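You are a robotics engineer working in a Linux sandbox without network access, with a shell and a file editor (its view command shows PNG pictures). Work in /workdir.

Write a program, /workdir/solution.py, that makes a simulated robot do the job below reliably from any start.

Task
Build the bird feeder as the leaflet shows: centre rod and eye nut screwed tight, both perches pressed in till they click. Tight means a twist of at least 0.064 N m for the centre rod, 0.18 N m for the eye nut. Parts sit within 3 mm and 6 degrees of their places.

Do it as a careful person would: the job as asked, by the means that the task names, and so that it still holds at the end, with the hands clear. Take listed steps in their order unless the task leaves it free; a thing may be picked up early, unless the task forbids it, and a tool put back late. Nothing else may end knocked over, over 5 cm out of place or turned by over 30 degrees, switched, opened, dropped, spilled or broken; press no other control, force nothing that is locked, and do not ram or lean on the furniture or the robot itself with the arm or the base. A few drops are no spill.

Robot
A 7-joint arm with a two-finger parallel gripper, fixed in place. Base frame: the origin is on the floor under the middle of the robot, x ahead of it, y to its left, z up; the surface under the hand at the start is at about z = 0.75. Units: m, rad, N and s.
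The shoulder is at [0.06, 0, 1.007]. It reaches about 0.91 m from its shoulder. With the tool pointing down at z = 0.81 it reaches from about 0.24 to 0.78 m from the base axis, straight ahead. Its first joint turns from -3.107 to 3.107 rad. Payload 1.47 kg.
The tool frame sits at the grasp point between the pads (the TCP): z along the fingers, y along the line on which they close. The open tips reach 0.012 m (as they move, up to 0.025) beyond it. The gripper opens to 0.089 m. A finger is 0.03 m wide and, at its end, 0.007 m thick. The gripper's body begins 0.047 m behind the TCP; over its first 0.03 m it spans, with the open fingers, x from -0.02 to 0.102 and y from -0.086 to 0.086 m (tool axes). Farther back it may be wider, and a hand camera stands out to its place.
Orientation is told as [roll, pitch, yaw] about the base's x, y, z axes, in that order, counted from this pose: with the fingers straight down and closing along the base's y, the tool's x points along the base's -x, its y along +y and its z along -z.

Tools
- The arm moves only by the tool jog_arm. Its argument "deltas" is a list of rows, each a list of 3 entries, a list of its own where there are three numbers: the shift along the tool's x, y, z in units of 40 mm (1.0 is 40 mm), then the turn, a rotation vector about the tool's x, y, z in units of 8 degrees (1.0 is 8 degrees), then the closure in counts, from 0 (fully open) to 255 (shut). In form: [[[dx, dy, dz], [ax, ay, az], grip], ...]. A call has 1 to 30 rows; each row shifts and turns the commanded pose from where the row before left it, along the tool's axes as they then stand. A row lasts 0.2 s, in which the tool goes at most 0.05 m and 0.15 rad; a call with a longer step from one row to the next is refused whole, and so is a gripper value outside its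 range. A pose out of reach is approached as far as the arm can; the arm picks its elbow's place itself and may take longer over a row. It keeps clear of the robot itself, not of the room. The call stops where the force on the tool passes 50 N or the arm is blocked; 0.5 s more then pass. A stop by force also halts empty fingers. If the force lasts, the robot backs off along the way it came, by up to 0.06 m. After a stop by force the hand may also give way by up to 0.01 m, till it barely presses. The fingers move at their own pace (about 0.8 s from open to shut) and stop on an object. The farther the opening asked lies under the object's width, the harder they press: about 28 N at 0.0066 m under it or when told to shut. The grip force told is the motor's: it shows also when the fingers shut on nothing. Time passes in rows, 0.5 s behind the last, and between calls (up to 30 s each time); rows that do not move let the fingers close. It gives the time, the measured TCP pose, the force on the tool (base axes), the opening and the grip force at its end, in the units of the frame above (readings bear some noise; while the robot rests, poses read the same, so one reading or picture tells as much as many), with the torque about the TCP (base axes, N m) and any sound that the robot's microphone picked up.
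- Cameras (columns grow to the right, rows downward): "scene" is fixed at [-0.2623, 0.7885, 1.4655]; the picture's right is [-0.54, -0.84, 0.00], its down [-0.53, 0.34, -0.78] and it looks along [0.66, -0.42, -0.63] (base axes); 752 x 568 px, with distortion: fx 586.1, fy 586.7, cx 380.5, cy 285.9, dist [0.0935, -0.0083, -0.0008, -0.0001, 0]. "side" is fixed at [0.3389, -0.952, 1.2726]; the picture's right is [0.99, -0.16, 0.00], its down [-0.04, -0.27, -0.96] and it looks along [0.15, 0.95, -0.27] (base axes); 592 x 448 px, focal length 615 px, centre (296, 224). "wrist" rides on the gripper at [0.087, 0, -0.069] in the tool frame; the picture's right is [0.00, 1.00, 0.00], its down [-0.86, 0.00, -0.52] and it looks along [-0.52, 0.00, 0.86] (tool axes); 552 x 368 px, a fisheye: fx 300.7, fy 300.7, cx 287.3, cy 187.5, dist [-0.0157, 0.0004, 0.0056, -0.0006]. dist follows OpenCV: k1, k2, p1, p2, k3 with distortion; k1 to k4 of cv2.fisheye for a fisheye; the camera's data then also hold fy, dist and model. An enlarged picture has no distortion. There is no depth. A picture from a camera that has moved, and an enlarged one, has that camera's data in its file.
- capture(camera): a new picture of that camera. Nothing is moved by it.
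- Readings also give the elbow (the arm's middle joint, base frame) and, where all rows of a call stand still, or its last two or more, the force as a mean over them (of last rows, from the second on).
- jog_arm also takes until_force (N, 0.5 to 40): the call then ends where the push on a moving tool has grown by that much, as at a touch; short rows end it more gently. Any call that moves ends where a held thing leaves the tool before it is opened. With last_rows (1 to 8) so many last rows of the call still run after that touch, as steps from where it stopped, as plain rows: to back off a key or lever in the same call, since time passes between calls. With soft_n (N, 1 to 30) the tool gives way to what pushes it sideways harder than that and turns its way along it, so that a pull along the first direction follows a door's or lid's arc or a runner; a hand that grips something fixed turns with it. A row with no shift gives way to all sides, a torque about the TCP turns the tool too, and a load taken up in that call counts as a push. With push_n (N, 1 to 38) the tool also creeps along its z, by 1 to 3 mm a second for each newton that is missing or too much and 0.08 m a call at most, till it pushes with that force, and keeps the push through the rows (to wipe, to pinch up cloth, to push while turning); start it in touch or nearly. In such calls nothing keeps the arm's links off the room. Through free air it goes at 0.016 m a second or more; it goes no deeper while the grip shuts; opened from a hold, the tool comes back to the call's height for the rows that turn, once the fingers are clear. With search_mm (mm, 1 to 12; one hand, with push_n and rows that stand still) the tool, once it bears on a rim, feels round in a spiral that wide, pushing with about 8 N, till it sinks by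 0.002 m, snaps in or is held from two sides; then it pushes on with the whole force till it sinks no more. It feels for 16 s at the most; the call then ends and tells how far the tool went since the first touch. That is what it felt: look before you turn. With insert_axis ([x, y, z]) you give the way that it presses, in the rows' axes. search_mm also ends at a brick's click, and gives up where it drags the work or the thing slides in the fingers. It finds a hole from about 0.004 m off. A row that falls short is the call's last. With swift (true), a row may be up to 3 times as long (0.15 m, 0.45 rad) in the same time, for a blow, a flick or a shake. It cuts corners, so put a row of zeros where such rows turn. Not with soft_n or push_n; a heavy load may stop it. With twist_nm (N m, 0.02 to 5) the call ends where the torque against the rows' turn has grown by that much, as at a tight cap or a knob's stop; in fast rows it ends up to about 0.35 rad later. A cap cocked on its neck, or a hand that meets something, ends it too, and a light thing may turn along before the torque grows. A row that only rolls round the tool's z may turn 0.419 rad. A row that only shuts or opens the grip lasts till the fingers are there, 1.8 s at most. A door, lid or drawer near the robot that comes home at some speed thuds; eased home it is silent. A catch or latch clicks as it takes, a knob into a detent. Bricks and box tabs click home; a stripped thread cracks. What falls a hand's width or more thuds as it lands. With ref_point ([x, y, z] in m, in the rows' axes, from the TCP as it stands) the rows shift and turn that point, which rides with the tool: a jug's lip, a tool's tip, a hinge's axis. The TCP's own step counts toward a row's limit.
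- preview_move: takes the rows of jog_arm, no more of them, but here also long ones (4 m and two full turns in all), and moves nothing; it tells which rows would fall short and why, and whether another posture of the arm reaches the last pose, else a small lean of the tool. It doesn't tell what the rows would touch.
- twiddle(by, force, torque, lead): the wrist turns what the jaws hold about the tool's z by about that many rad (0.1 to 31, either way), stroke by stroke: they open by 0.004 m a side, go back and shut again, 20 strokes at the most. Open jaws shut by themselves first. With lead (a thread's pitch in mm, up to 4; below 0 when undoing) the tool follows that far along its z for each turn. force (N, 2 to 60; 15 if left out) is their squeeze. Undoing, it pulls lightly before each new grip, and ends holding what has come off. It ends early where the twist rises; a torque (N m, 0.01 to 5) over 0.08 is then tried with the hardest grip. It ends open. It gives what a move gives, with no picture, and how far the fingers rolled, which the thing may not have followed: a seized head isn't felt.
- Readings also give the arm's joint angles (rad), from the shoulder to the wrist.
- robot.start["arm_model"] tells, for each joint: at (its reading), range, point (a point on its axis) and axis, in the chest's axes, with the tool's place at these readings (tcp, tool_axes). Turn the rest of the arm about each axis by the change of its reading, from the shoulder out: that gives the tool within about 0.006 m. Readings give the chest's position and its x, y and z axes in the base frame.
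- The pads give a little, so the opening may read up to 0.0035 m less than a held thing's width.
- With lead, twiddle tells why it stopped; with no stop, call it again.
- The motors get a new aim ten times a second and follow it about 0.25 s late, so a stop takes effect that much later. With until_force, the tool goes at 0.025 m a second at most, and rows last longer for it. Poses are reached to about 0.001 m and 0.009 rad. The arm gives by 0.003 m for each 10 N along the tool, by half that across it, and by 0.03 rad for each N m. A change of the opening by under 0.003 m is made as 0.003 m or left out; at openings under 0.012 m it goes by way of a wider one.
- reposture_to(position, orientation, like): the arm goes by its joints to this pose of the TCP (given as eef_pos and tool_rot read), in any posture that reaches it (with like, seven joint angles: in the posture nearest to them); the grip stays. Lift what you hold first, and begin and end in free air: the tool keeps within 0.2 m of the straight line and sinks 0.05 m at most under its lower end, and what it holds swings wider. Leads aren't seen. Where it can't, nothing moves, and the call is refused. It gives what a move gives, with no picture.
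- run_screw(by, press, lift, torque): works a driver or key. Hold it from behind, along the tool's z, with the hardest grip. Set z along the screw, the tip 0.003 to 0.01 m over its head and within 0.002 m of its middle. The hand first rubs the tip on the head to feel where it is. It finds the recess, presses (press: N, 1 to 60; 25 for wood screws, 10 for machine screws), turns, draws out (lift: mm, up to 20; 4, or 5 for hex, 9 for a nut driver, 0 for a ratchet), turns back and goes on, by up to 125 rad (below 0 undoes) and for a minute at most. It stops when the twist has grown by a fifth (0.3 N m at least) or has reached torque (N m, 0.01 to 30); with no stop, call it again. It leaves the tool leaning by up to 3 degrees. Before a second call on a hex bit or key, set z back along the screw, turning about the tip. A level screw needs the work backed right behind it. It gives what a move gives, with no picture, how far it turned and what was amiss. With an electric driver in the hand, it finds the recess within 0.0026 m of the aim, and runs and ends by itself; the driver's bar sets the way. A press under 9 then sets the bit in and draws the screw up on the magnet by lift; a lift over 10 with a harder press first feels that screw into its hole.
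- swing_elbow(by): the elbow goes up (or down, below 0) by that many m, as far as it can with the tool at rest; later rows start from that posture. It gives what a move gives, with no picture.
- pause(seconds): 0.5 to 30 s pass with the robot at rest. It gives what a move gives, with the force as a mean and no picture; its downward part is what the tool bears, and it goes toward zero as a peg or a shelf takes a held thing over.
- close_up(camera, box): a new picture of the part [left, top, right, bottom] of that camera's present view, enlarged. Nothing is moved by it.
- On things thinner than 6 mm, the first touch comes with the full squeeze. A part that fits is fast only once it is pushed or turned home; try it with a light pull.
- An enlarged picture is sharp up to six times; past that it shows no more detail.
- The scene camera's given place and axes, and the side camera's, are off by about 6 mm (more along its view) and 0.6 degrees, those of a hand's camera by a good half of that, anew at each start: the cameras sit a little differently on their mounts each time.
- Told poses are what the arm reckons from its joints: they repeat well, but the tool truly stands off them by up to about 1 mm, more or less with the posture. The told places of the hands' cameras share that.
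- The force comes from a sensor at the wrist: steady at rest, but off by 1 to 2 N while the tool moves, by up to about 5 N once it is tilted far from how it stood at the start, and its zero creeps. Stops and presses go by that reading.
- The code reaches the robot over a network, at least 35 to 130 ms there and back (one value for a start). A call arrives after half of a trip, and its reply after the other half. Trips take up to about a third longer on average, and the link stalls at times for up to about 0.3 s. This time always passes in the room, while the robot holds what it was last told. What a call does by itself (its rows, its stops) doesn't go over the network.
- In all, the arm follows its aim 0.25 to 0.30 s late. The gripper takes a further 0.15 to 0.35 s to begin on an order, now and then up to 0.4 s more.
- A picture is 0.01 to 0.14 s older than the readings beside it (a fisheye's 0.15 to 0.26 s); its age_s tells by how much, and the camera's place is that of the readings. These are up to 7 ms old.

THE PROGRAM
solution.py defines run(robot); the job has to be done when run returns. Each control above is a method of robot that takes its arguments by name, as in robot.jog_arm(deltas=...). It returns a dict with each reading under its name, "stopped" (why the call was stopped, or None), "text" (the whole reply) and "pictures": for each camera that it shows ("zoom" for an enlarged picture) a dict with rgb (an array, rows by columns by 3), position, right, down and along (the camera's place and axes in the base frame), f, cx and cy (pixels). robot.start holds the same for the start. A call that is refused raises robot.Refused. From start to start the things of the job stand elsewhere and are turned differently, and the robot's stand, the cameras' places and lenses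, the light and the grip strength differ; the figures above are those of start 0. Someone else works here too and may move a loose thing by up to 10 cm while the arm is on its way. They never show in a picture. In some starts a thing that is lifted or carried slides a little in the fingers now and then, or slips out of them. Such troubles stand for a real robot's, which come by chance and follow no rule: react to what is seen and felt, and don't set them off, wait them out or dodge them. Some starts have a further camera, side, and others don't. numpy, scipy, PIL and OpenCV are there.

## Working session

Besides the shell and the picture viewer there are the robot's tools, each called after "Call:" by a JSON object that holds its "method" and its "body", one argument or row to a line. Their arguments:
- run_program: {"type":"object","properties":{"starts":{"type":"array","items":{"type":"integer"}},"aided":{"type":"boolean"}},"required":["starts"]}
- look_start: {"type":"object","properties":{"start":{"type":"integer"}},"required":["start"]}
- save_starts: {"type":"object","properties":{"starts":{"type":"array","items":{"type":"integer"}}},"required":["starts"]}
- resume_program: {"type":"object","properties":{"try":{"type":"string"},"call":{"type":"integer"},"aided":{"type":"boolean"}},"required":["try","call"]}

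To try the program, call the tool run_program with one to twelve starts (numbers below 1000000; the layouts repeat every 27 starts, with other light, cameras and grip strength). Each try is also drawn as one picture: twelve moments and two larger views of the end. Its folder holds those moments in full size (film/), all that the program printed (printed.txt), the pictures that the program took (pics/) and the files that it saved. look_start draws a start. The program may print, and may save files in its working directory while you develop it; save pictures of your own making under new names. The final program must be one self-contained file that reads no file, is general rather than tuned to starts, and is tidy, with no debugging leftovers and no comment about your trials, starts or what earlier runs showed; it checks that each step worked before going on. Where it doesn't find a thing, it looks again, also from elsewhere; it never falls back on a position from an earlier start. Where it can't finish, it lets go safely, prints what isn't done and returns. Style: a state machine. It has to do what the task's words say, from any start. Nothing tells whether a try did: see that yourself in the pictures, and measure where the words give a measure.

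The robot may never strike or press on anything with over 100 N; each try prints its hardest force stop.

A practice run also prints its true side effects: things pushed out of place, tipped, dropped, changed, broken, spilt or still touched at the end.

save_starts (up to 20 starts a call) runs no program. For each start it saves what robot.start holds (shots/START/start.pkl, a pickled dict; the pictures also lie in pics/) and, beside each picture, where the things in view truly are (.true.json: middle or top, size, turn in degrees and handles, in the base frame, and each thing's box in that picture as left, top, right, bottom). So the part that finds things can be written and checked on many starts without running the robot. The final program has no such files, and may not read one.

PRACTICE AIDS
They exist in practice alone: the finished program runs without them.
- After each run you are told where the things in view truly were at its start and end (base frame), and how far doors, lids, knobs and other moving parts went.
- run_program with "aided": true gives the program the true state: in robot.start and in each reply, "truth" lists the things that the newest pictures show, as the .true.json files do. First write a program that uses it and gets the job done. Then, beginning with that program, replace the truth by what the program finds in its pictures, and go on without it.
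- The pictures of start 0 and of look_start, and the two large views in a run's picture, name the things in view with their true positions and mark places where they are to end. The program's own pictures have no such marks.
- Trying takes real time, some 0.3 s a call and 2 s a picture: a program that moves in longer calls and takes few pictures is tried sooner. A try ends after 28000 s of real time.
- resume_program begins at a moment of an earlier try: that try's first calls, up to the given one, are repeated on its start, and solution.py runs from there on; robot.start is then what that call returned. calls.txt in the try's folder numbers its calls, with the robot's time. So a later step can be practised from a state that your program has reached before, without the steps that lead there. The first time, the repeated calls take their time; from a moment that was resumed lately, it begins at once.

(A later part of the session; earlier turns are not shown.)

```bash
cd /workdir/dev; cat src/e_find.py src/f_world.py src/g_eyes.py
```

```text
# ----------------------------------------------------------------------------------------------
# Finding things
# ----------------------------------------------------------------------------------------------
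def find_floor(views, height):
    """The pose of the board, from the wooden rectangle of the feeder floor, or None."""
    cell = 4.0
    xs, ys = np.meshgrid(np.arange(-100, 1000, cell), np.arange(-900, 900, cell))
    grid = np.stack([xs, ys, np.full_like(xs, height + FLOOR_TOP)], -1)
    offsets = np.stack(np.meshgrid(*[np.arange(-48, 49) * cell] * 2), -1)
    best = Sighting(None, 0.7, 0)
    for view in views:
        wood = cv2.remap(view.tint("wood"), view.project(grid).astype(np.float32), None, cv2.INTER_LINEAR)
        peaks = []
        for yaw in rad(np.arange(0, 180, 5)):
            outside = (np.abs(offsets @ turn(Z * yaw)[:2, :2]) - (120, 95)).max(-1)
            stencil = (outside < 0) - 0.7 * ((outside > 5) & (outside < 35))
            match = cv2.filter2D(wood, -1, stencil.astype(np.float32))
            row, column = np.unravel_index(match.argmax(), match.shape)
            peaks.append((match.max(), yaw, xs[row, column], ys[row, column]))
        _, yaw, x, y = max(peaks)
        seen = fit(FLOOR, shift(x, y, height) @ turn(Z * yaw), [view], (12, 12, 5, 0.3, 0.3, 4))
        if seen.share > best.share and view.shows(view.project(apply(seen.pose, FLOOR.corners))).mean() > 0.6:
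            best = seen
    return best.pose


def find_leaflet(views, board, others):
    """The pose of the leaflet in the board's frame, from its white border, or None."""
    left, right, _, top_left = np.array(LEAFLET.lines)[:, 0]
    along, up, shares = unit(right - left), unit(top_left - left), np.linspace(0.03, 0.97, 12)[:, None]
    border = np.concatenate([left + shares * (right - left), left + shares * (top_left - left),
                             right + shares * (top_left - left)])
    inward = np.repeat([up, along, -along], len(shares), axis=0)
    x, y, yaw = np.mgrid[-280:281:10, 150:421:6, -30:31:3].reshape(3, -1, 1)
    cos, sin = np.cos(rad(yaw)), np.sin(rad(yaw))

    def whiteness(view, points):
        points = np.stack([x + cos * points[:, 0] - sin * points[:, 1], y + sin * points[:, 0] + cos * points[:, 1],
                           0 * x + points[:, 2] + TABLE_TOP], -1)
        return np.log(view.colours(apply(board, points)).min(-1) + 20)

    contrast = sum(np.nan_to_num(np.clip(whiteness(view, border + 7 * inward) - whiteness(view, border - 7 * inward),
                                         -0.7, 0.7)).mean(1) for view in views)
    best = contrast.argmax()
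    guess = board @ shift(x[best, 0], y[best, 0], TABLE_TOP) @ turn(Z * rad(yaw[best, 0]))
    seen = fit(LEAFLET, guess, views, (12, 12, 2, 1, 0.3, 3), others)
    return inverse(board) @ seen.pose if contrast[best] > 0.12 * len(views) and seen.share > 0.3 else None


class Hunt:
    """Looks in pictures for a sort of part, among the pixels of its colour that nothing known accounts for."""

    def __init__(self, kind, views, bench, *skipped):
        self.kind, self.views, self.bench = kind, views, bench
        self.others = bench.things(*skipped)
        alike = [part.shape for part in bench.parts if part.kind.colour == kind.colour] + [LEAFLET]
        alike += {"wood": [FLOOR], "grey": [FITTINGS]}.get(kind.colour, [])
        self.maps = []
        for view in views:
            view = view.reduced(700)
            tint = cv2.morphologyEx(view.tint(kind.colour), cv2.MORPH_CLOSE, np.ones((3, 3), np.uint8))
            view.tones = np.dstack([0.15 * cv2.GaussianBlur(tint, (0, 0), 1.0)] * 3)
            evidence = 2 * tint - 1
            for shape, pose in [*self.others, *view.blockers]:
                if shape in alike or shape not in (BOARD, FLOOR, FITTINGS):
                    covered = cv2.dilate(view.silhouette(shape, pose), np.ones((5, 5), np.uint8)) > 0
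                    evidence[covered & ((evidence < 0) | (shape in alike))] = 0
            self.maps.append((view, evidence))

    def leads(self):
        """Places on the bench where a patch of the colour is seen, each with the map that shows it best."""
        size = np.sort(np.ptp(self.kind.shape.bounds, axis=0))
        found = []
        for index, (view, evidence) in enumerate(self.maps):
            patches = cv2.morphologyEx((evidence > 0.2).astype(np.uint8), cv2.MORPH_CLOSE, np.ones((3, 3), np.uint8))
            _, _, stats, centres = cv2.connectedComponentsWithStats(patches)
            for area, centre in zip(stats[1:, cv2.CC_STAT_AREA], centres[1:]):
                point = view.on_level(centre, self.bench.level + size[0] / 2)
                way = point - view.eye
                area = area * (np.linalg.norm(way) / view.focal) ** 2 * (unit(way) @ view.pose[:3, 2]) ** 3
                if area > 0.2 * size[0] * size[2] and self.bench.holds(point):
                    found.append((min(area / (size[0] * size[2]), 1) * -way[2] / (way @ way), point, index))
        leads = []
        for _, point, index in sorted(found, key=lambda lead: -lead[0]):
            if sum(np.linalg.norm(point - other) < 20 + size[2] / 4 for other, _ in leads) < 2:
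                leads.append((point, index))
        return leads[:8]

    def stencil(self, view, pose):
        """The silhouette, weighed against a band round it."""
        inside = view.silhouette(self.kind.shape, pose)
        width = int(5 * view.focal / np.linalg.norm(pose[:3, 3] - view.eye)) + 1
        band = cv2.dilate(inside, np.ones((2 * width + 1,) * 2, np.uint8)) - inside
        return inside, band

    def match(self, pose):
        """How well a pose accounts for the colour: 1 at best."""
        gain, weight = 0.0, 1e-6
        for view, evidence in self.maps:
            inside, band = self.stencil(view, pose)
            gain += (evidence * inside).sum() - (np.maximum(evidence, 0) * band).sum()
            weight += (0.2 * inside + 0.8 * (evidence != 0) * inside).sum()
        return gain / weight

    def guesses(self, point, index):
        """Resting poses at a lead, each slid to where it covers most of the colour."""
        view, evidence = self.maps[index]
        shape = self.kind.shape
        reach = int((15 + 0.25 * np.ptp(shape.bounds, axis=0).max()) * view.focal / np.linalg.norm(point - view.eye))
        padded = np.pad(evidence, reach)
        for rest in self.kind.rests:
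            guesses = []
            for turned in self.kind.headings(rest, 24):
                centre = apply(turned, shape.centre)
                pose = shift(point[0] - centre[0], point[1] - centre[1], self.bench.ground(point)) @ turned
                inside, band = self.stencil(view, pose)
                left, top, width, height = cv2.boundingRect(inside + band)
                if width:
                    window = padded[top:top + height + 2 * reach, left:left + width + 2 * reach]
                    inside, band = (mask[top:top + height, left:left + width].astype(np.float32) for mask in (inside, band))
                    gain = (cv2.matchTemplate(window, inside, cv2.TM_CCORR)
                            - cv2.matchTemplate(np.maximum(window, 0), band, cv2.TM_CCORR))
                    _, best, _, offset = cv2.minMaxLoc(gain)
                    centre = apply(pose, shape.centre)
                    moved = view.on_level(view.project(centre) + offset - reach, centre[2])
                    guesses.append((best, shift(moved - centre) @ pose))
            chosen = []
            for _, pose in sorted(guesses, key=lambda guess: -guess[0]):
                if len(chosen) < 2 and all(apart(pose, other)[1] > 0.9 for other in chosen):
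                    chosen.append(pose)
            yield from chosen

    def fitted(self, pose, views, spread):
        shape = self.kind.shape
        centre = apply(pose, shape.centre)
        views = [view for view in views if view.shows(view.project(centre))]
        return fit(shape, pose, views, spread, self.others, inverse(pose) @ shift(centre))

    def levelled(self, pose):
        """The pose laid flat on the ground, in the resting pose that is nearest to it."""
        shape = self.kind.shape
        ups = [(pose @ twin)[:3, :3] @ rest[2, :3] for twin in self.kind.twins for rest in self.kind.rests]
        up = max(ups, key=lambda up: up[2])
        centre = apply(pose, shape.centre)
        pose = about(centre, unit(np.cross(up, Z)) * angle_between(up, Z)) @ pose
        return raised(pose, self.bench.ground(centre) - apply(pose, shape.corners)[:, 2].min())

    def best(self, near=None, extra=()):
        """The likeliest pose of such a part, near a point if one is given, or None."""
        leads = [lead for lead in self.leads() if near is None or np.linalg.norm(lead[0] - near) < 130]
        guesses = sorted((pose for lead in leads for pose in self.guesses(*lead)), key=lambda pose: -self.match(pose))
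        guesses = guesses[:4 + 2 * len(self.kind.rests)]
        flat = [self.fitted(pose, self.views, (3, 3, 0.3, 0.2, 0.2, 6)) for pose in guesses]
        guesses, patches = [*extra, *guesses], [view for view, _ in self.maps]
        for keep, spread in ((4, (5, 5, 8, 12, 12, 10)), (3, (3, 3, 5, 12, 12, 6))):
            moved = [self.fitted(pose, patches, spread).pose for pose in guesses]
            guesses = [max(pair, key=self.match) for pair in zip(guesses, moved)]
            guesses = sorted(guesses, key=lambda pose: -self.match(pose))[:keep]
        free = [self.fitted(pose, self.views, (1.5, 1.5, 2, 3, 3, 3)) for pose in [*guesses, *extra]]
        flat += [self.fitted(self.levelled(seen.pose), self.views, (1.5, 1.5, 0.3, 0.2, 0.2, 3)) for seen in free]
        rated = [(self.match(seen.pose) * seen.share * favour, seen)
                 for sightings, favour in ((flat, 1.05), (free, 1.0)) for seen in sightings]
        merit, seen = max(rated, key=lambda item: item[0], default=(0, None))
        trace("hunt", len(leads), [round(float(m), 2) for m, _ in rated], seen and seen.share)
        return seen.pose if merit > 0.1 else None


def facing_mouth(pose, views):
    """A cup's pose, turned end for end if need be, from a view that faces one of its ends; None if none does."""
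    facing, end, view = max(((unit(view.eye - apply(end, 32 * Z)) @ end[:3, 2], end, view)
                             for end in (pose, pose @ OTHER_END) for view in views), key=lambda item: item[0])
    *inside, rim = (np.log(view.colours(apply(end, ring(32 * Z, radius)))[:, :2].sum(1) + 20)
                    for radius in (4, 8, 12, 15.5))
    darker = np.percentile(rim, 60) - np.percentile(inside, 25)
    trace("mouth", facing, darker)
    return None if facing < 0.55 or np.isnan(darker) else end if darker > 0.45 else end @ OTHER_END


# ----------------------------------------------------------------------------------------------
# The bench, and ways across it
# ----------------------------------------------------------------------------------------------
class Bench:
    """What is known of the things before the robot."""

    HEIGHT = 762.0

    def __init__(self):
        self.board = None
        self.leaflet = None
        self.parts = kit()

    def pose(self, part):
        return self.board @ part.pose

    def note(self, part, pose):
        part.pose = inverse(self.board) @ pose

    def things(self, *skipped):
        """Shapes with their poses in the base frame."""
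        if self.board is None:
            return []
        things = [(shape, self.board) for shape in (BOARD, FLOOR, FITTINGS) if shape not in skipped]
        things += [(part.shape, self.pose(part)) for part in self.parts
                   if part.pose is not None and part not in skipped]
        return things + ([] if self.leaflet is None else [(LEAFLET, self.board @ self.leaflet)])

    @property
    def level(self):
        return self.HEIGHT if self.board is None else self.board[2, 3]

    def holds(self, point):
        """Whether a point lies on the board or so near it that a part may be there."""
        x, y, _ = apply(inverse(self.board), point)
        return abs(x) < 560 and -260 < y < 340

    def ground(self, point):
        """The height of the surface under a point."""
        x, y, _ = apply(inverse(self.board), point)
        top = FLOOR_TOP if abs(x) < 120 and abs(y) < 95 else 0 if abs(x) < 410 and abs(y + 5) < 165 else TABLE_TOP
        return self.level + top

    def room(self, shape, pose, things, limit):
        """How far a shape stays from the table and the things, counted up to the limit."""
        limit = min(limit, apply(pose, shape.corners)[:, 2].min() - self.level - TABLE_TOP)
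        back = inverse(pose)
        for other, place in things:
            if limit <= 0:
                break
            limit = shape.room(other, back @ place, limit)
        return limit


class Pilot:
    """Takes the hand, and what it holds, across the bench."""

    CLEARANCES = (100.0, 175.0, 235.0)

    def __init__(self, arm, bench):
        self.arm, self.bench = arm, bench
        self.load, self.held = None, None

    def bodies(self):
        """The shapes that ride with the tool, with their poses in its frame."""
        bodies = [(hand_shape(round(self.arm.gap)), np.eye(4))]
        return bodies + ([] if self.load is None else [(self.load.shape, self.held)])

    def room(self, tool, limit=15.0):
        things = self.bench.things(self.load)
        for shape, pose in self.bodies():
            limit = self.bench.room(shape, tool @ pose, things, limit)
        return limit

    def is_free(self, way):
        """Whether a way keeps its distance from all things, but for straight above its ends."""
        poses = steps(way, 12.0, 0.12)
        gone = np.cumsum([0] + [np.linalg.norm((b - a)[:2, 3]) + 100 * apart(a, b)[1]
                                for a, b in itertools.pairwise(poses)])
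        first, last = (min(self.room(pose), 4) - 1.5 for pose in (poses[0], poses[-1]))
        needs = np.minimum(12.0, np.minimum(first + 0.2 * gone, last + 0.2 * (gone[-1] - gone)))
        return all(self.room(pose, need + 0.1) >= need for pose, need in zip(poses, needs) if need > 0)

    def overhead(self, pose, clearance):
        """A pose above this one with all that the arm carries so high over the board, if the arm reaches it."""
        lowest = min(apply(pose @ place, shape.corners)[:, 2].min() for shape, place in self.bodies())
        lift = self.bench.level + clearance - lowest
        while lift > 0 and self.arm.kinematics.solve(raised(pose, lift)) is None:
            lift -= 15
        return raised(pose, max(lift, 0))

    def ways(self, start, goal):
        distance, angle = apart(start, goal)
        if np.linalg.norm((goal - start)[:2, 3]) < 50 and angle < 0.5:
            yield [goal]
        across = self.arm.route(start, goal)
        for clearance in self.CLEARANCES:
            yield [self.overhead(pose, clearance) for pose in [start, *across]] + [goal]
        middle = shift(np.append(400 * unit((start + goal)[:2, 3]), self.bench.level + 300))
        for turned in (start, goal):
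            middle[:3, :3] = turned[:3, :3]
            if self.arm.kinematics.solve(middle) is not None:
                across = self.arm.route(start, middle) + self.arm.route(middle, goal)
                yield [self.overhead(pose, self.CLEARANCES[1]) for pose in [start, *across]] + [goal]

    def can_stand(self, tool, room):
        return self.arm.kinematics.solve(tool) is not None and self.room(tool, room) >= room

    def travel(self, goal):
        start = self.arm.aim
        for way in self.ways(start, goal):
            if self.is_free([start, *way]):
                if len(way) > 1 and self.room(way[-2], 20) >= 20:
                    self.arm.move(*way[:-1])
                    self.arm.untwist()
                    way = way[-1:]
                return self.arm.move(*way)
        raise Setback("there is no free way")


# ----------------------------------------------------------------------------------------------
# The cameras
# ----------------------------------------------------------------------------------------------
class Eyes:
    """Takes pictures with the hand camera, whose true place on its mount it works out, and with the fixed ones."""

    def __init__(self, robot, arm, bench, pilot):
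        self.robot, self.arm, self.bench, self.pilot = robot, arm, bench, pilot
        self.lenses = robot.start["pictures"]
        self.mount = inverse(arm.pose) @ View(self.lenses["wrist"]).pose
        self.correction = np.eye(4)
        self.fixed = {name: View(picture) for name, picture in self.lenses.items() if name != "wrist"}

    def hand_view(self, picture):
        fingers = Shape()
        fingers.solids = hand_shape(round(self.arm.gap)).solids[:12]
        return View(picture, self.correction, [(fingers, self.arm.pose)])

    def wide(self):
        self.arm.calm()
        return self.hand_view(self.robot.capture(camera="wrist")["pictures"]["wrist"])

    def enlarged(self, camera, pixels, margin):
        """An enlarged picture of the part of a camera's view that holds these pixels."""
        size = np.array(self.lenses[camera]["rgb"].shape[1::-1])
        low, high = np.clip([pixels.min(0) - margin, pixels.max(0) + margin], 0, size)
        half = np.maximum((high - low) / 2, 46)
        middle = np.clip((low + high) / 2, half, size - half)
        box = np.concatenate([middle - half, middle + half]).round().astype(int).tolist()
        return self.robot.close_up(camera=camera, box=box)["pictures"]["zoom"]

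    def close(self, points, margin=8):
        """An enlarged picture of these points from the hand camera."""
        self.arm.calm()
        lens = self.lenses["wrist"]
        local = apply(inverse(self.arm.pose @ self.mount), points)
        sideways = np.linalg.norm(local[:, :2], axis=1, keepdims=True) + 1e-9
        pixels = local[:, :2] / sideways * np.arctan2(sideways, local[:, 2:]) * lens["f"] + (lens["cx"], lens["cy"])
        return self.hand_view(self.enlarged("wrist", pixels, margin))

    def from_the_room(self, points=None):
        """Pictures from the fixed cameras, whole or enlarged round the points."""
        self.arm.calm()
        views = []
        for camera, whole in self.fixed.items():
            if points is None:
                picture = self.robot.capture(camera=camera)["pictures"][camera]
            else:
                picture = self.enlarged(camera, whole.project(points), 12)
            views.append(View(picture, inverse(whole.told) @ whole.pose, self.arm.body()))
        return views

    def standpoint(self, target, distance, azimuth, slant):
        """The tool's pose with the camera looking at a target, towards an azimuth and so far off the vertical."""
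        along = pointing(azimuth, slant)
        return frame(target - distance * along, pointing(azimuth, slant + np.pi / 2), along) @ inverse(self.mount)

    def go_to_see(self, target, distance, azimuth, slant, most=180):
        """Brings the camera before a target, as near to the wanted direction as the arm can. Says whether it could."""
        veers = [veer for veer in (0, 15, -15, 30, -30, 50, -50, 75, -75, 110, -110, 180) if abs(veer) <= most]
        choices = itertools.product(veers, (0, -15, 15, 30), (0, 60))
        for veer, dip, back in sorted(choices, key=lambda c: abs(c[0]) + 1.5 * abs(c[1]) + 0.5 * c[2]):
            tool = self.standpoint(target, distance + back, azimuth + rad(veer), slant + rad(dip))
            if self.pilot.can_stand(tool, 25):
                self.pilot.travel(tool)
                return True
        return False

    def look_at(self, centre, shape, azimuth, slant, most=180):
        """A close picture, in a list, of a shape with its middle at this point; no picture if the arm can't."""
        radius = np.linalg.norm(np.ptp(shape.bounds, axis=0)) / 2
        if self.go_to_see(centre, 190 + 1.3 * radius, azimuth, slant, most):
            return [self.close(ball(centre, radius + 8), 4)]
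        return []

    def look_round(self, centre, shape):
        """Close pictures of a shape from above and from one side."""
        return joined(self.look_at(centre, shape, heading(centre) + rad(azimuth), rad(slant))
                      for azimuth, slant in ((140, 10), (220, 38)))

    def calibrate(self, views, height_known):
        """Fits the board's pose and the camera's place on its mount to pictures of the floor from all round.

        Returns by how much the pictures still disagree.
        """
        start = self.bench.board
        spread = np.array([30, 30, 0.1 if height_known else 30, 0.002, 0.002, 0.1, 4, 4, 8, 0.008, 0.008, 0.008])
        doubt = (5, 5, 5, 1, 1, 1.5) if height_known else (12, 12, 10, 1, 1, 1.5)
        sights = [(view, fit(FLOOR, start, [view], doubt)) for view in views]
        marks = FLOOR.corners[FLOOR.corners[:, 2] > 1]
        sights = [(view, apply(inverse(view.pose) @ seen.pose, marks)) for view, seen in sights if seen.share > 0.6]
        if len(sights) < 3:
            raise Setback("the floor is not seen well enough")

        def misses(guess):
            errors = []
            for view, found in sights:
                expected = apply(inverse(view.told @ motion(guess[6:])) @ start @ motion(guess[:6]), marks)
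                errors.append((expected[:, :2] * found[:, 2:] / expected[:, 2:] - found[:, :2]).ravel() / 0.3)
            return np.concatenate([*errors, guess / spread])

        best = least_squares(misses, np.zeros(12), x_scale=spread, loss="soft_l1").x
        best = least_squares(misses, best, x_scale=spread, loss="cauchy").x
        self.bench.board, self.correction = start @ motion(best[:6]), motion(best[6:])
        for view in views:
            view.pose = view.told @ self.correction
        return 0.3 * np.median(np.abs(misses(best)[:-12]))

    def calibrate_room(self):
        """Moves the fixed cameras so that they see the floor where it is, and does without those that don't."""
        board, fixed = self.bench.board, {}
        for (camera, whole), view in zip(self.fixed.items(), self.from_the_room(apply(board, FLOOR.corners))):
            seen = fit(FLOOR, board, [view], (14, 14, 10, 0.5, 0.5, 0.7), self.bench.things(FLOOR, BOARD))
            trace("room", camera, seen.share, seen.length, deg6(difference(board, seen.pose)))
            if seen.share > 0.55 and seen.length > 30:
                whole.pose = whole.told @ inverse(view.told) @ board @ inverse(seen.pose) @ view.pose
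                fixed[camera] = whole
        self.fixed = fixed

    def show_to_room(self):
        """Holds what is in the fingers up, with its face to a fixed camera, if the arm can."""
        for whole, place, veer, lean in itertools.product(
                self.fixed.values(), ((0, -110, 230), (0, -110, 280), (0, 0, 280)), rad([0, 25, -25]), rad([25, 10])):
            spot = apply(self.bench.board, place)
            azimuth = heading(whole.eye - spot) + veer
            face = pointing(azimuth, lean + np.pi / 2)
            tool = frame(spot, face * np.copysign(1, face @ self.arm.aim[:3, 1]), pointing(azimuth, lean))
            if whole.shows(whole.project(ball(spot, 90))).all() and self.pilot.can_stand(tool, 20):
                return self.pilot.travel(tool)
```

```bash
cd /workdir/dev; cat src/h_plan.py; sed -n 1,290p src/i_build.py
```

```text
# ----------------------------------------------------------------------------------------------
# Choosing grips
# ----------------------------------------------------------------------------------------------
Stance = collections.namedtuple("Stance", "cost pose opening")
Plan = collections.namedtuple("Plan", "cost grip take put final")


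class Planner:
    """Chooses how to take a part and how to set it down, within reach and clear of all things."""

    STEEPEST = rad(68)
    HOVER = 48

    def __init__(self, arm, bench):
        self.arm, self.bench = arm, bench

    def stance(self, part, grip, pose, margins, rise, bound=np.inf):
        """The best of the equal poses of a part for this grip, with the opening for it, or None.

        The open fingers keep one of the margins from the part, and the hand can rise so far straight up.
        """
        things = self.bench.things(part)
        choices = []
        for twin in part.kind.twins:
            tool = pose @ twin @ grip.pose
            lean = angle_between(tool[:3, 2], -Z)
            if lean < self.STEEPEST:
                choices.append(((lean / rad(35)) ** 2 + 1.5 * max(-tool[2, 0], 0), pose @ twin, tool))
        best = None
        for cost, turned, tool in sorted(choices, key=lambda choice: choice[0]):
            if cost >= bound - 0.02:
                break
            for margin in margins:
                opening = min(round(grip.width + 2 * margin), int(WIDE_OPEN))
                room = 8.0
                for gap, height in [(round(grip.width), 0)] + [(opening, k) for k in np.arange(0, rise + 1, 12)]:
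                    room = self.bench.room(hand_shape(gap), raised(tool, height), things, room)
                    if room < 0.4:
                        break
                total = cost + 1.5 / room - 1.5 / 8 + 4 / margin - 4 / margins[0] if room >= 0.4 else np.inf
                if total < bound:
                    total += self.strain(tool, rise)
                if total < bound:
                    best, bound = Stance(total, turned, opening), total
                if room > 4:
                    break
        return best

    def strain(self, tool, rise):
        """The cost of a pose for the arm: without bounds where it is out of reach."""
        low = self.arm.kinematics.solve(tool)
        high = None if low is None else self.arm.kinematics.solve(raised(tool, rise))
        if high is None or abs(high[6] - low[6]) > 1:
            return np.inf
        return 2 * max(0.95 - high[3], 0) + max(abs(low[6]) - 2.5, 0) + 0.3 * max(abs(low[4]) - 0.8, 0)

    def take(self, part, grip, pose, bound=np.inf):
        return self.stance(part, grip._replace(pose=grip.skew @ grip.pose), pose, (8, 5, 3), self.HOVER, bound)

    def put(self, part, grip, pose, rise, bound=np.inf):
        return self.stance(part, grip, pose, (2,), rise, bound)

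    def direct(self, part, pose):
        """The best plan that takes a part from this pose to its place in one grip, or None."""
        best = None
        goal = self.bench.board @ raised(part.place, part.release)
        for grip in sorted(part.kind.grips, key=lambda grip: grip.cost):
            if part.twist and grip.pose[2, 2] > -0.999:
                continue
            bound = (np.inf if best is None else best.cost) - grip.cost
            take = self.take(part, grip, pose, bound)
            put = take and self.put(part, grip, goal, part.rim + 20, bound - take.cost)
            if put:
                best = Plan(grip.cost + take.cost + put.cost, grip, take, put, True)
        return best

    def press(self, part):
        """The tool's pose with the tips of the shut fingers on a perch that is in its place."""
        choices = [(grip.cost + stance.cost, stance.pose @ grip.pose) for grip in FINGERTIPS
                   if (stance := self.stance(part, grip, self.bench.board @ part.place, (0.5,), 36))]
        if not choices:
            raise Setback("it is out of reach")
        return min(choices, key=lambda choice: choice[0])[1]

    def spots(self, part):
        """Free places on the board, well apart and within easy reach, the best first."""
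        things = self.bench.things(part, BOARD)
        rated = []
        for x, y in itertools.product(range(-360, 361, 20), range(-125, 116, 20)):
            point = apply(self.bench.board, (x, y, 0))
            probes = point + np.outer((5, 60, 120), Z)
            room = min(shape.distance(apply(inverse(pose), probes), 90.0) for shape, pose in things)
            if room > 30:
                rated.append((room - abs(np.linalg.norm(point[:2]) - 470) / 5, point))
        spots = []
        for _, point in sorted(rated, key=lambda item: -item[0]):
            if len(spots) < 3 and all(np.linalg.norm(point - other) > 100 for other in spots):
                spots.append(point)
        return spots

    def indirect(self, part, pose, moves, spots):
        """A plan that sets a part down at a free spot, from where so many more moves bring it to its place."""
        kind = part.kind
        takes = [(grip, take) for grip in kind.grips if (take := self.take(part, grip, pose))]
        for rest, spot in itertools.product(kind.rests, spots):
            plans = []
            for turned in kind.headings(rest, 12):
                goal = shift(spot - apply(turned, kind.shape.centre) * (1, 1, 0)) @ turned
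                choices = [Plan(grip.cost + take.cost + put.cost, grip, take, put, False)
                           for grip, take in takes if (put := self.put(part, grip, goal, 36))]
                plans += sorted(choices, key=lambda plan: plan.cost)[:1]
            for plan in sorted(plans, key=lambda plan: plan.cost):
                if self.search(part, plan.put.pose, moves, spots):
                    return plan
        return None

    def search(self, part, pose, moves, spots):
        return self.direct(part, pose) if moves == 1 else self.indirect(part, pose, moves - 1, spots)

    def plan(self, part):
        """The first move of the shortest series that brings a part to its place."""
        pose = self.bench.pose(part)
        plan = self.direct(part, pose)
        for moves in (1, 2):
            plan = plan or self.indirect(part, pose, moves, self.spots(part))
        if plan is None:
            raise Setback("no grip was found")
        return plan



# ----------------------------------------------------------------------------------------------
# The job, as a state machine: each state does one step, checks it and returns the next state
# ----------------------------------------------------------------------------------------------
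class Builder:
    PATIENCE = 16

    def __init__(self, robot):
        self.arm, self.bench = Arm(robot), Bench()
        self.pilot, self.planner = Pilot(self.arm, self.bench), Planner(self.arm, self.bench)
        self.eyes = Eyes(robot, self.arm, self.bench, self.pilot)
        self.views = [View(picture) for picture in robot.start["pictures"].values()]
        self.part = self.plan = self.target = self.trouble = None
        self.tries = self.misses = self.measures = self.strokes = 0
        self.slack = 0.0

    def work(self, state):
        while state:
            on_state(self, state)
            try:
                state = state()
            except Setback as setback:
                trace("SETBACK", setback)
                self.trouble = setback
                self.tries += 1
                state = self.recover if self.tries < self.PATIENCE else self.give_up

    # ---- getting to know the bench ----

    def find_board(self):
        """Finds the feeder floor in the pictures at hand, else in new ones from all over the table."""
        bench = self.bench
        bench.board = None
        board = find_floor(self.views, bench.level)
        for bearing in rad([0, 45, -45, 90, -90]):
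            spot = (450 * np.cos(bearing), 450 * np.sin(bearing), bench.level)
            if board is None and self.eyes.go_to_see(spot, 450, bearing + np.pi, 0):
                board = find_floor([self.eyes.wide()], bench.level)
        if board is None:
            self.views = self.eyes.from_the_room()
            raise Setback("the feeder floor is not to be seen")
        bench.board = board if board[:3, 1] @ board[:3, 3] > 0 else board @ HALF_TURN
        return self.calibrate

    def calibrate(self):
        """Looks at the floor from all round, to learn how the hand camera sits."""
        board, self.views = self.bench.board, []
        way_round = 1 if self.arm.joints[6] < 0 else -1
        for azimuth, slant in rad([(40, 31), (110, 10), (180, 25), (250, 42), (320, 15)]):
            if self.eyes.go_to_see(apply(board, FLOOR_TOP * Z), 330, heading(board[:3, 3]) - way_round * azimuth, slant):
                self.views.append(self.eyes.close(apply(board, FLOOR.corners), 14))
        self.eyes.calibrate(self.views, height_known=False)
        return self.touch_floor

    def touch_floor(self):
        """Feels the height of the floor with the tips of the shut fingers."""
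        arm, bench = self.arm, self.bench
        tools = [bench.board @ shift(x, -50, FLOOR_TOP + tip_depth(0)) @ yaw @ DOWN
                 for x in (92, -92) for yaw in turns_about(Z, 4)]
        tools = [tool for tool in tools if self.pilot.can_stand(raised(tool, 15), 6)]
        if not tools:
            raise Setback("the floor is out of reach")
        tool = min(tools, key=lambda tool: apart(arm.aim, tool)[1])
        arm.closure_for(0)
        self.pilot.travel(raised(tool, 15))
        arm.trim()
        touched = arm.follow([raised(tool, -10)], step=1.2, until_force=2)
        bench.board = raised(bench.board, (arm.pose - tool)[2, 3])
        arm.rise(30)
        miss = self.eyes.calibrate(self.views, height_known=True)
        trace("calibrated", miss, bench.board[:3, 3], deg6(difference(UPRIGHT, self.eyes.correction)))
        if not touched or miss > 0.5:
            raise Setback("the floor is not where it was seen")
        arm.closure_for(WIDE_OPEN)
        return self.survey

    def overview(self):
        """Pictures of the whole board from above."""
        board, views = self.bench.board, []
        for x in (-330, -110, 110, 330):
            if self.eyes.go_to_see(apply(board, (x, 0, 0)), 380, heading(-board[:3, 1]), 0):
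                views.append(self.eyes.close(apply(board, rectangle(x, 10, 0, 480, 480)), 0))
        return views

    def find(self, part, views):
        """Notes where the pictures, or closer looks at what they hint at, show a part. Says whether they do."""
        hunt = Hunt(part.kind, views, self.bench)
        pose = hunt.best()
        for point, _ in hunt.leads() if pose is None else ():
            pose = Hunt(part.kind, self.eyes.look_round(point, part.shape), self.bench).best(point)
            if pose is not None:
                break
        if pose is not None:
            self.bench.note(part, pose)
            trace("found", part.name, part.pose[:3, 3], np.degrees(angle_between(part.pose[:3, 2], Z)))
        return pose is not None

    def survey(self):
        """Sees which way round the board lies, and where the leaflet and the loose parts are."""
        bench, views = self.bench, self.overview()
        racks = [fit(FITTINGS, board, views, (2, 2, 0.5, 0.1, 0.1, 0.5)) for board in (bench.board, bench.board @ HALF_TURN)]
        trace("racks", [round(float(r.share), 2) for r in racks])
        if racks[1].share > racks[0].share:
            bench.board = bench.board @ HALF_TURN
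        self.eyes.calibrate_room()
        bench.leaflet = find_leaflet(views + self.eyes.from_the_room()[:1], bench.board, bench.things())
        trace("leaflet", None if bench.leaflet is None else bench.leaflet[:3, 3])
        for part in sorted(bench.parts, key=lambda part: -np.ptp(part.shape.bounds, axis=0).prod()):
            if part.pose is None:
                self.find(part, views)
        return self.choose

    # ---- fetching a part ----

    def choose(self):
        """Goes on to the next step of the leaflet."""
        part = next((part for part in self.bench.parts if not part.fitted), None)
        if part is None:
            return self.inspect
        self.part, self.plan, self.tries, self.misses, self.strokes = part, None, 0, 0, 0
        return self.search if part.pose is None else self.locate

    def search(self):
        """Looks for the part round where it was last, then over the whole bench."""
        part, bench = self.part, self.bench
        last, part.pose = part.pose, None
        if last is not None:
            point = apply(bench.board, last[:3, 3] * (1, 1, 0))
            if self.eyes.go_to_see(point, 380, heading(point) + np.pi, 0):
                if self.find(part, [self.eyes.close(ball(point, 190), 0)]):
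                    return self.locate
        if self.find(part, self.overview()) or self.find(part, self.eyes.from_the_room()):
            return self.locate
        part.pose = last
        raise Setback("it is not to be seen")

    def locate(self):
        """Takes a close look at where the part is thought to be."""
        part, bench = self.part, self.bench
        pose = bench.pose(part)
        centre = apply(pose, part.shape.centre)
        self.views = self.eyes.look_round(centre, part.shape)
        if part.rack is None and not part.near_place():
            seen = Hunt(part.kind, self.views, bench, part).best(centre, [pose])
        else:
            spread = (3, 3, 4, 3, 3, 3) if part.near_place() else (2.5, 2.5, 0.3, 0.05, 0.05, 1)
            sighting = fit(part.shape, pose, self.views, spread, bench.things(part, BOARD), shift(part.shape.centre))
            trace(sighting.share)
            seen = sighting.pose if sighting.share > 0.45 else None
        if seen is None:
            raise Lost("it is not where it was")
        show(self.views, part.shape, seen, bench.things(part))
        trace("moved", deg6(difference(pose, seen)), true_at(self, seen))
        bench.note(part, self.mouth_known(seen) if part.kind is CUP else seen)
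        if part.sits() and part.fast:
            part.fitted = True
            return self.choose
        return self.press if part.kind is PERCH and part.engaged() else self.take

    def mouth_known(self, pose):
        """A cup's pose with its mouth at the right end."""
        right = facing_mouth(pose, self.views)
        for side in SIDES:
            if right is None:
                views = self.eyes.look_at(apply(pose, CUP.shape.centre), CUP.shape, heading(side * pose[:3, 2]), rad(52), 30)
                right = facing_mouth(pose, self.views + views)
        return pose if right is None else right

    def take(self):
        """Has a last look from just above the part, and grips it."""
        part, bench, arm = self.part, self.bench, self.arm
        self.tries += 1
        if self.tries >= self.PATIENCE:
            raise Setback("it does not come to its place")
        self.plan = plan = self.planner.plan(part)
        trace("plan", plan.cost, plan.final, apply(plan.grip.pose, (0, 0, tip_depth(plan.grip.width))), plan.grip.pose[:3, 2], np.degrees(apart(plan.grip.skew, UPRIGHT)[1]), plan.put.pose[2, :3])
        self.target, self.measures = inverse(bench.board) @ plan.put.pose, 0
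        pose, grip, others = plan.take.pose, plan.grip.skew @ plan.grip.pose, bench.things(part)
        arm.closure_for(plan.take.opening)
        self.pilot.travel(raised(pose @ grip, Planner.HOVER))
        arm.trim()
        view = self.eyes.close(apply(pose, part.shape.corners), 14)
        level = inverse(pose) @ shift(apply(pose, part.shape.centre))
        seen = fit(part.shape, pose, [view], (2, 2, 0.3, 0.2, 0.2, 2), others, level)
        show([view], part.shape, seen.pose, others)
        trace("hover", seen.share, deg6(difference(pose @ level, seen.pose @ level)))
        if seen.share < 0.3:
            raise Setback("it has moved")
        tool = fit(part.shape, pose, [view, *self.views], (1, 1, 0.3, 0.1, 0.1, 1), others, level, search=False).pose @ grip
        stopped = arm.follow([raised(tool, Planner.HOVER - 8), tool], step=5, until_force=5)
        if stopped and apart(arm.pose, tool)[0] > 2.5:
            raise Setback("the fingers met something")
        arm.set_gap(0)
        trace("gap", arm.gap, arm.force, deg6(difference(tool, arm.pose)), stopped)
        if not self.grips_it():
            raise Setback("the fingers did not get it")
        self.pilot.held = inverse(plan.grip.pose @ motion(difference(tool, arm.pose) * (1, 0, 1, 0, 1, 0)))
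        if part.twist and part.engaged():
            return self.screw
        self.pilot.load = part
        arm.rise(25)
        return self.carry

    def grips_it(self):
        width = self.plan.grip.width
        return max(width - 3.5, width / 2) < self.arm.gap < width + 3

    def holding(self):
        return self.pilot.load is not None and self.grips_it()

    def tool_for(self, pose):
        """The tool's pose with the held part at this pose on the board."""
        return self.bench.board @ pose @ inverse(self.pilot.held)

    def tool_at(self, height):
        """The tool's pose with the held part so high over its target."""
        return self.tool_for(raised(self.target, height))

    def height(self):
        """How high the held part is over its target."""
        centre = self.part.shape.centre
        return (apply(self.arm.pose @ self.pilot.held, centre) - apply(self.bench.board @ self.target, centre))[2]

    def carry(self):
        """Brings the part over its place, or over the spot where it is to be set down for another grip."""
        self.pilot.travel(self.tool_at(self.part.rim + 15 if self.plan.final else 20))
        if not self.holding():
            raise Lost("it slipped out of the fingers")
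        return self.line_up if self.plan.final else self.set_down

    def set_down(self):
        self.guide([raised(self.target, -8)], 3, step=2.5)
        self.state("set")
        self.part.pose = self.target
        self.let_go(self.plan.put.opening)
        return self.locate

    def see_floor(self, views, others):
        """Notes where the floor has got to between its fences."""
        floor = fit(FLOOR, self.bench.board, views, (1.5, 1.5, 0.2, 0.05, 0.05, 0.5), others)
        trace("floor", floor.share, floor.length, deg6(difference(self.bench.board, floor.pose)))
        if floor.share > 0.6 and floor.length > 50:
            self.bench.board = floor.pose

    def in_hand(self, *spreads):
        """How all cameras see the part lie between the pads, for each of the spreads."""
        part, held = self.part, self.pilot.held
        corners = apply(self.arm.pose @ held, part.shape.corners)
        views = [view.reduced(2.5 * np.linalg.norm(corners.mean(0) - view.eye))
                 for view in [self.eyes.close(corners, 16), *self.eyes.from_the_room(corners)]]
        self.views = views
        return [fit(part.shape, self.arm.pose @ held, views, spread, self.bench.things(part, BOARD),
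                    inverse(held) @ shift(10 * Z)) for spread in spreads]

    def line_up(self):
        """Looks at the floor, and whether the part has slid in the fingers."""
        part, bench, arm = self.part, self.bench, self.arm
        arm.trim()
        self.see_floor([self.eyes.close(apply(bench.board, FLOOR.corners), 5)],
                       [*bench.things(part, FLOOR, BOARD), (part.shape, arm.pose @ self.pilot.held)])
        still, slid = self.in_hand((0.9, 0.6, 0.9, 0.3, 0.7, 0.3), (6, 0.6, 6, 0.3, 6, 0.3))
        trace("in hand", still.share, slid.share, true_at(self, arm.pose @ self.pilot.held))
        if self.measures < 2 and slid.share > still.share + 0.05 or ALWAYS and not self.measures:
            return self.measure
        return {GABLE: self.tilt_in, TROUGH: self.tilt_in, CUP: self.tilt_in, PANE: self.slide_in}.get(part.kind, self.lower)

    def measure(self):
        """Holds the part up to the fixed cameras, to see how it lies in the fingers now."""
        self.measures += 1
        self.eyes.show_to_room()
        still, slid = self.in_hand((1, 0.6, 1, 0.3, 1, 0.3), (8, 0.6, 8, 0.3, 10, 0.3))
        show(self.views, self.part.shape, slid.pose, self.bench.things(self.part, BOARD))
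        trace("measure", still.share, slid.share, slid.length, *[deg6(difference(UPRIGHT, inverse(self.arm.pose) @ s.pose @ inverse(self.pilot.held))) for s in (still, slid)])
        if slid.share > max(still.share + 0.03, 0.5):
            trace("NOTE slid")
            self.pilot.held = inverse(self.arm.pose) @ slid.pose
        return self.carry

    # ---- putting it in ----

    def state(self, tag):
        trace(tag, self.height(), deg6(difference(self.bench.board @ shift(self.target[:3, 3]), self.arm.pose @ self.pilot.held @ inverse(self.target) @ shift(self.target[:3, 3]))),
              self.arm.force, self.arm.gap, (self.arm.reply["stopped"] or "")[:20])

    def guide(self, poses, force, step=4.0):
        """Takes the held part through poses on the board. Says whether it met less than this force."""
        return not self.arm.follow([self.tool_for(pose) for pose in poses], step, 0.04, until_force=force)

    def tilt_in(self):
        """Sets one corner into its slot, slides it against the walls, and rights the part on the way down."""
        part, target = self.part, self.target
```

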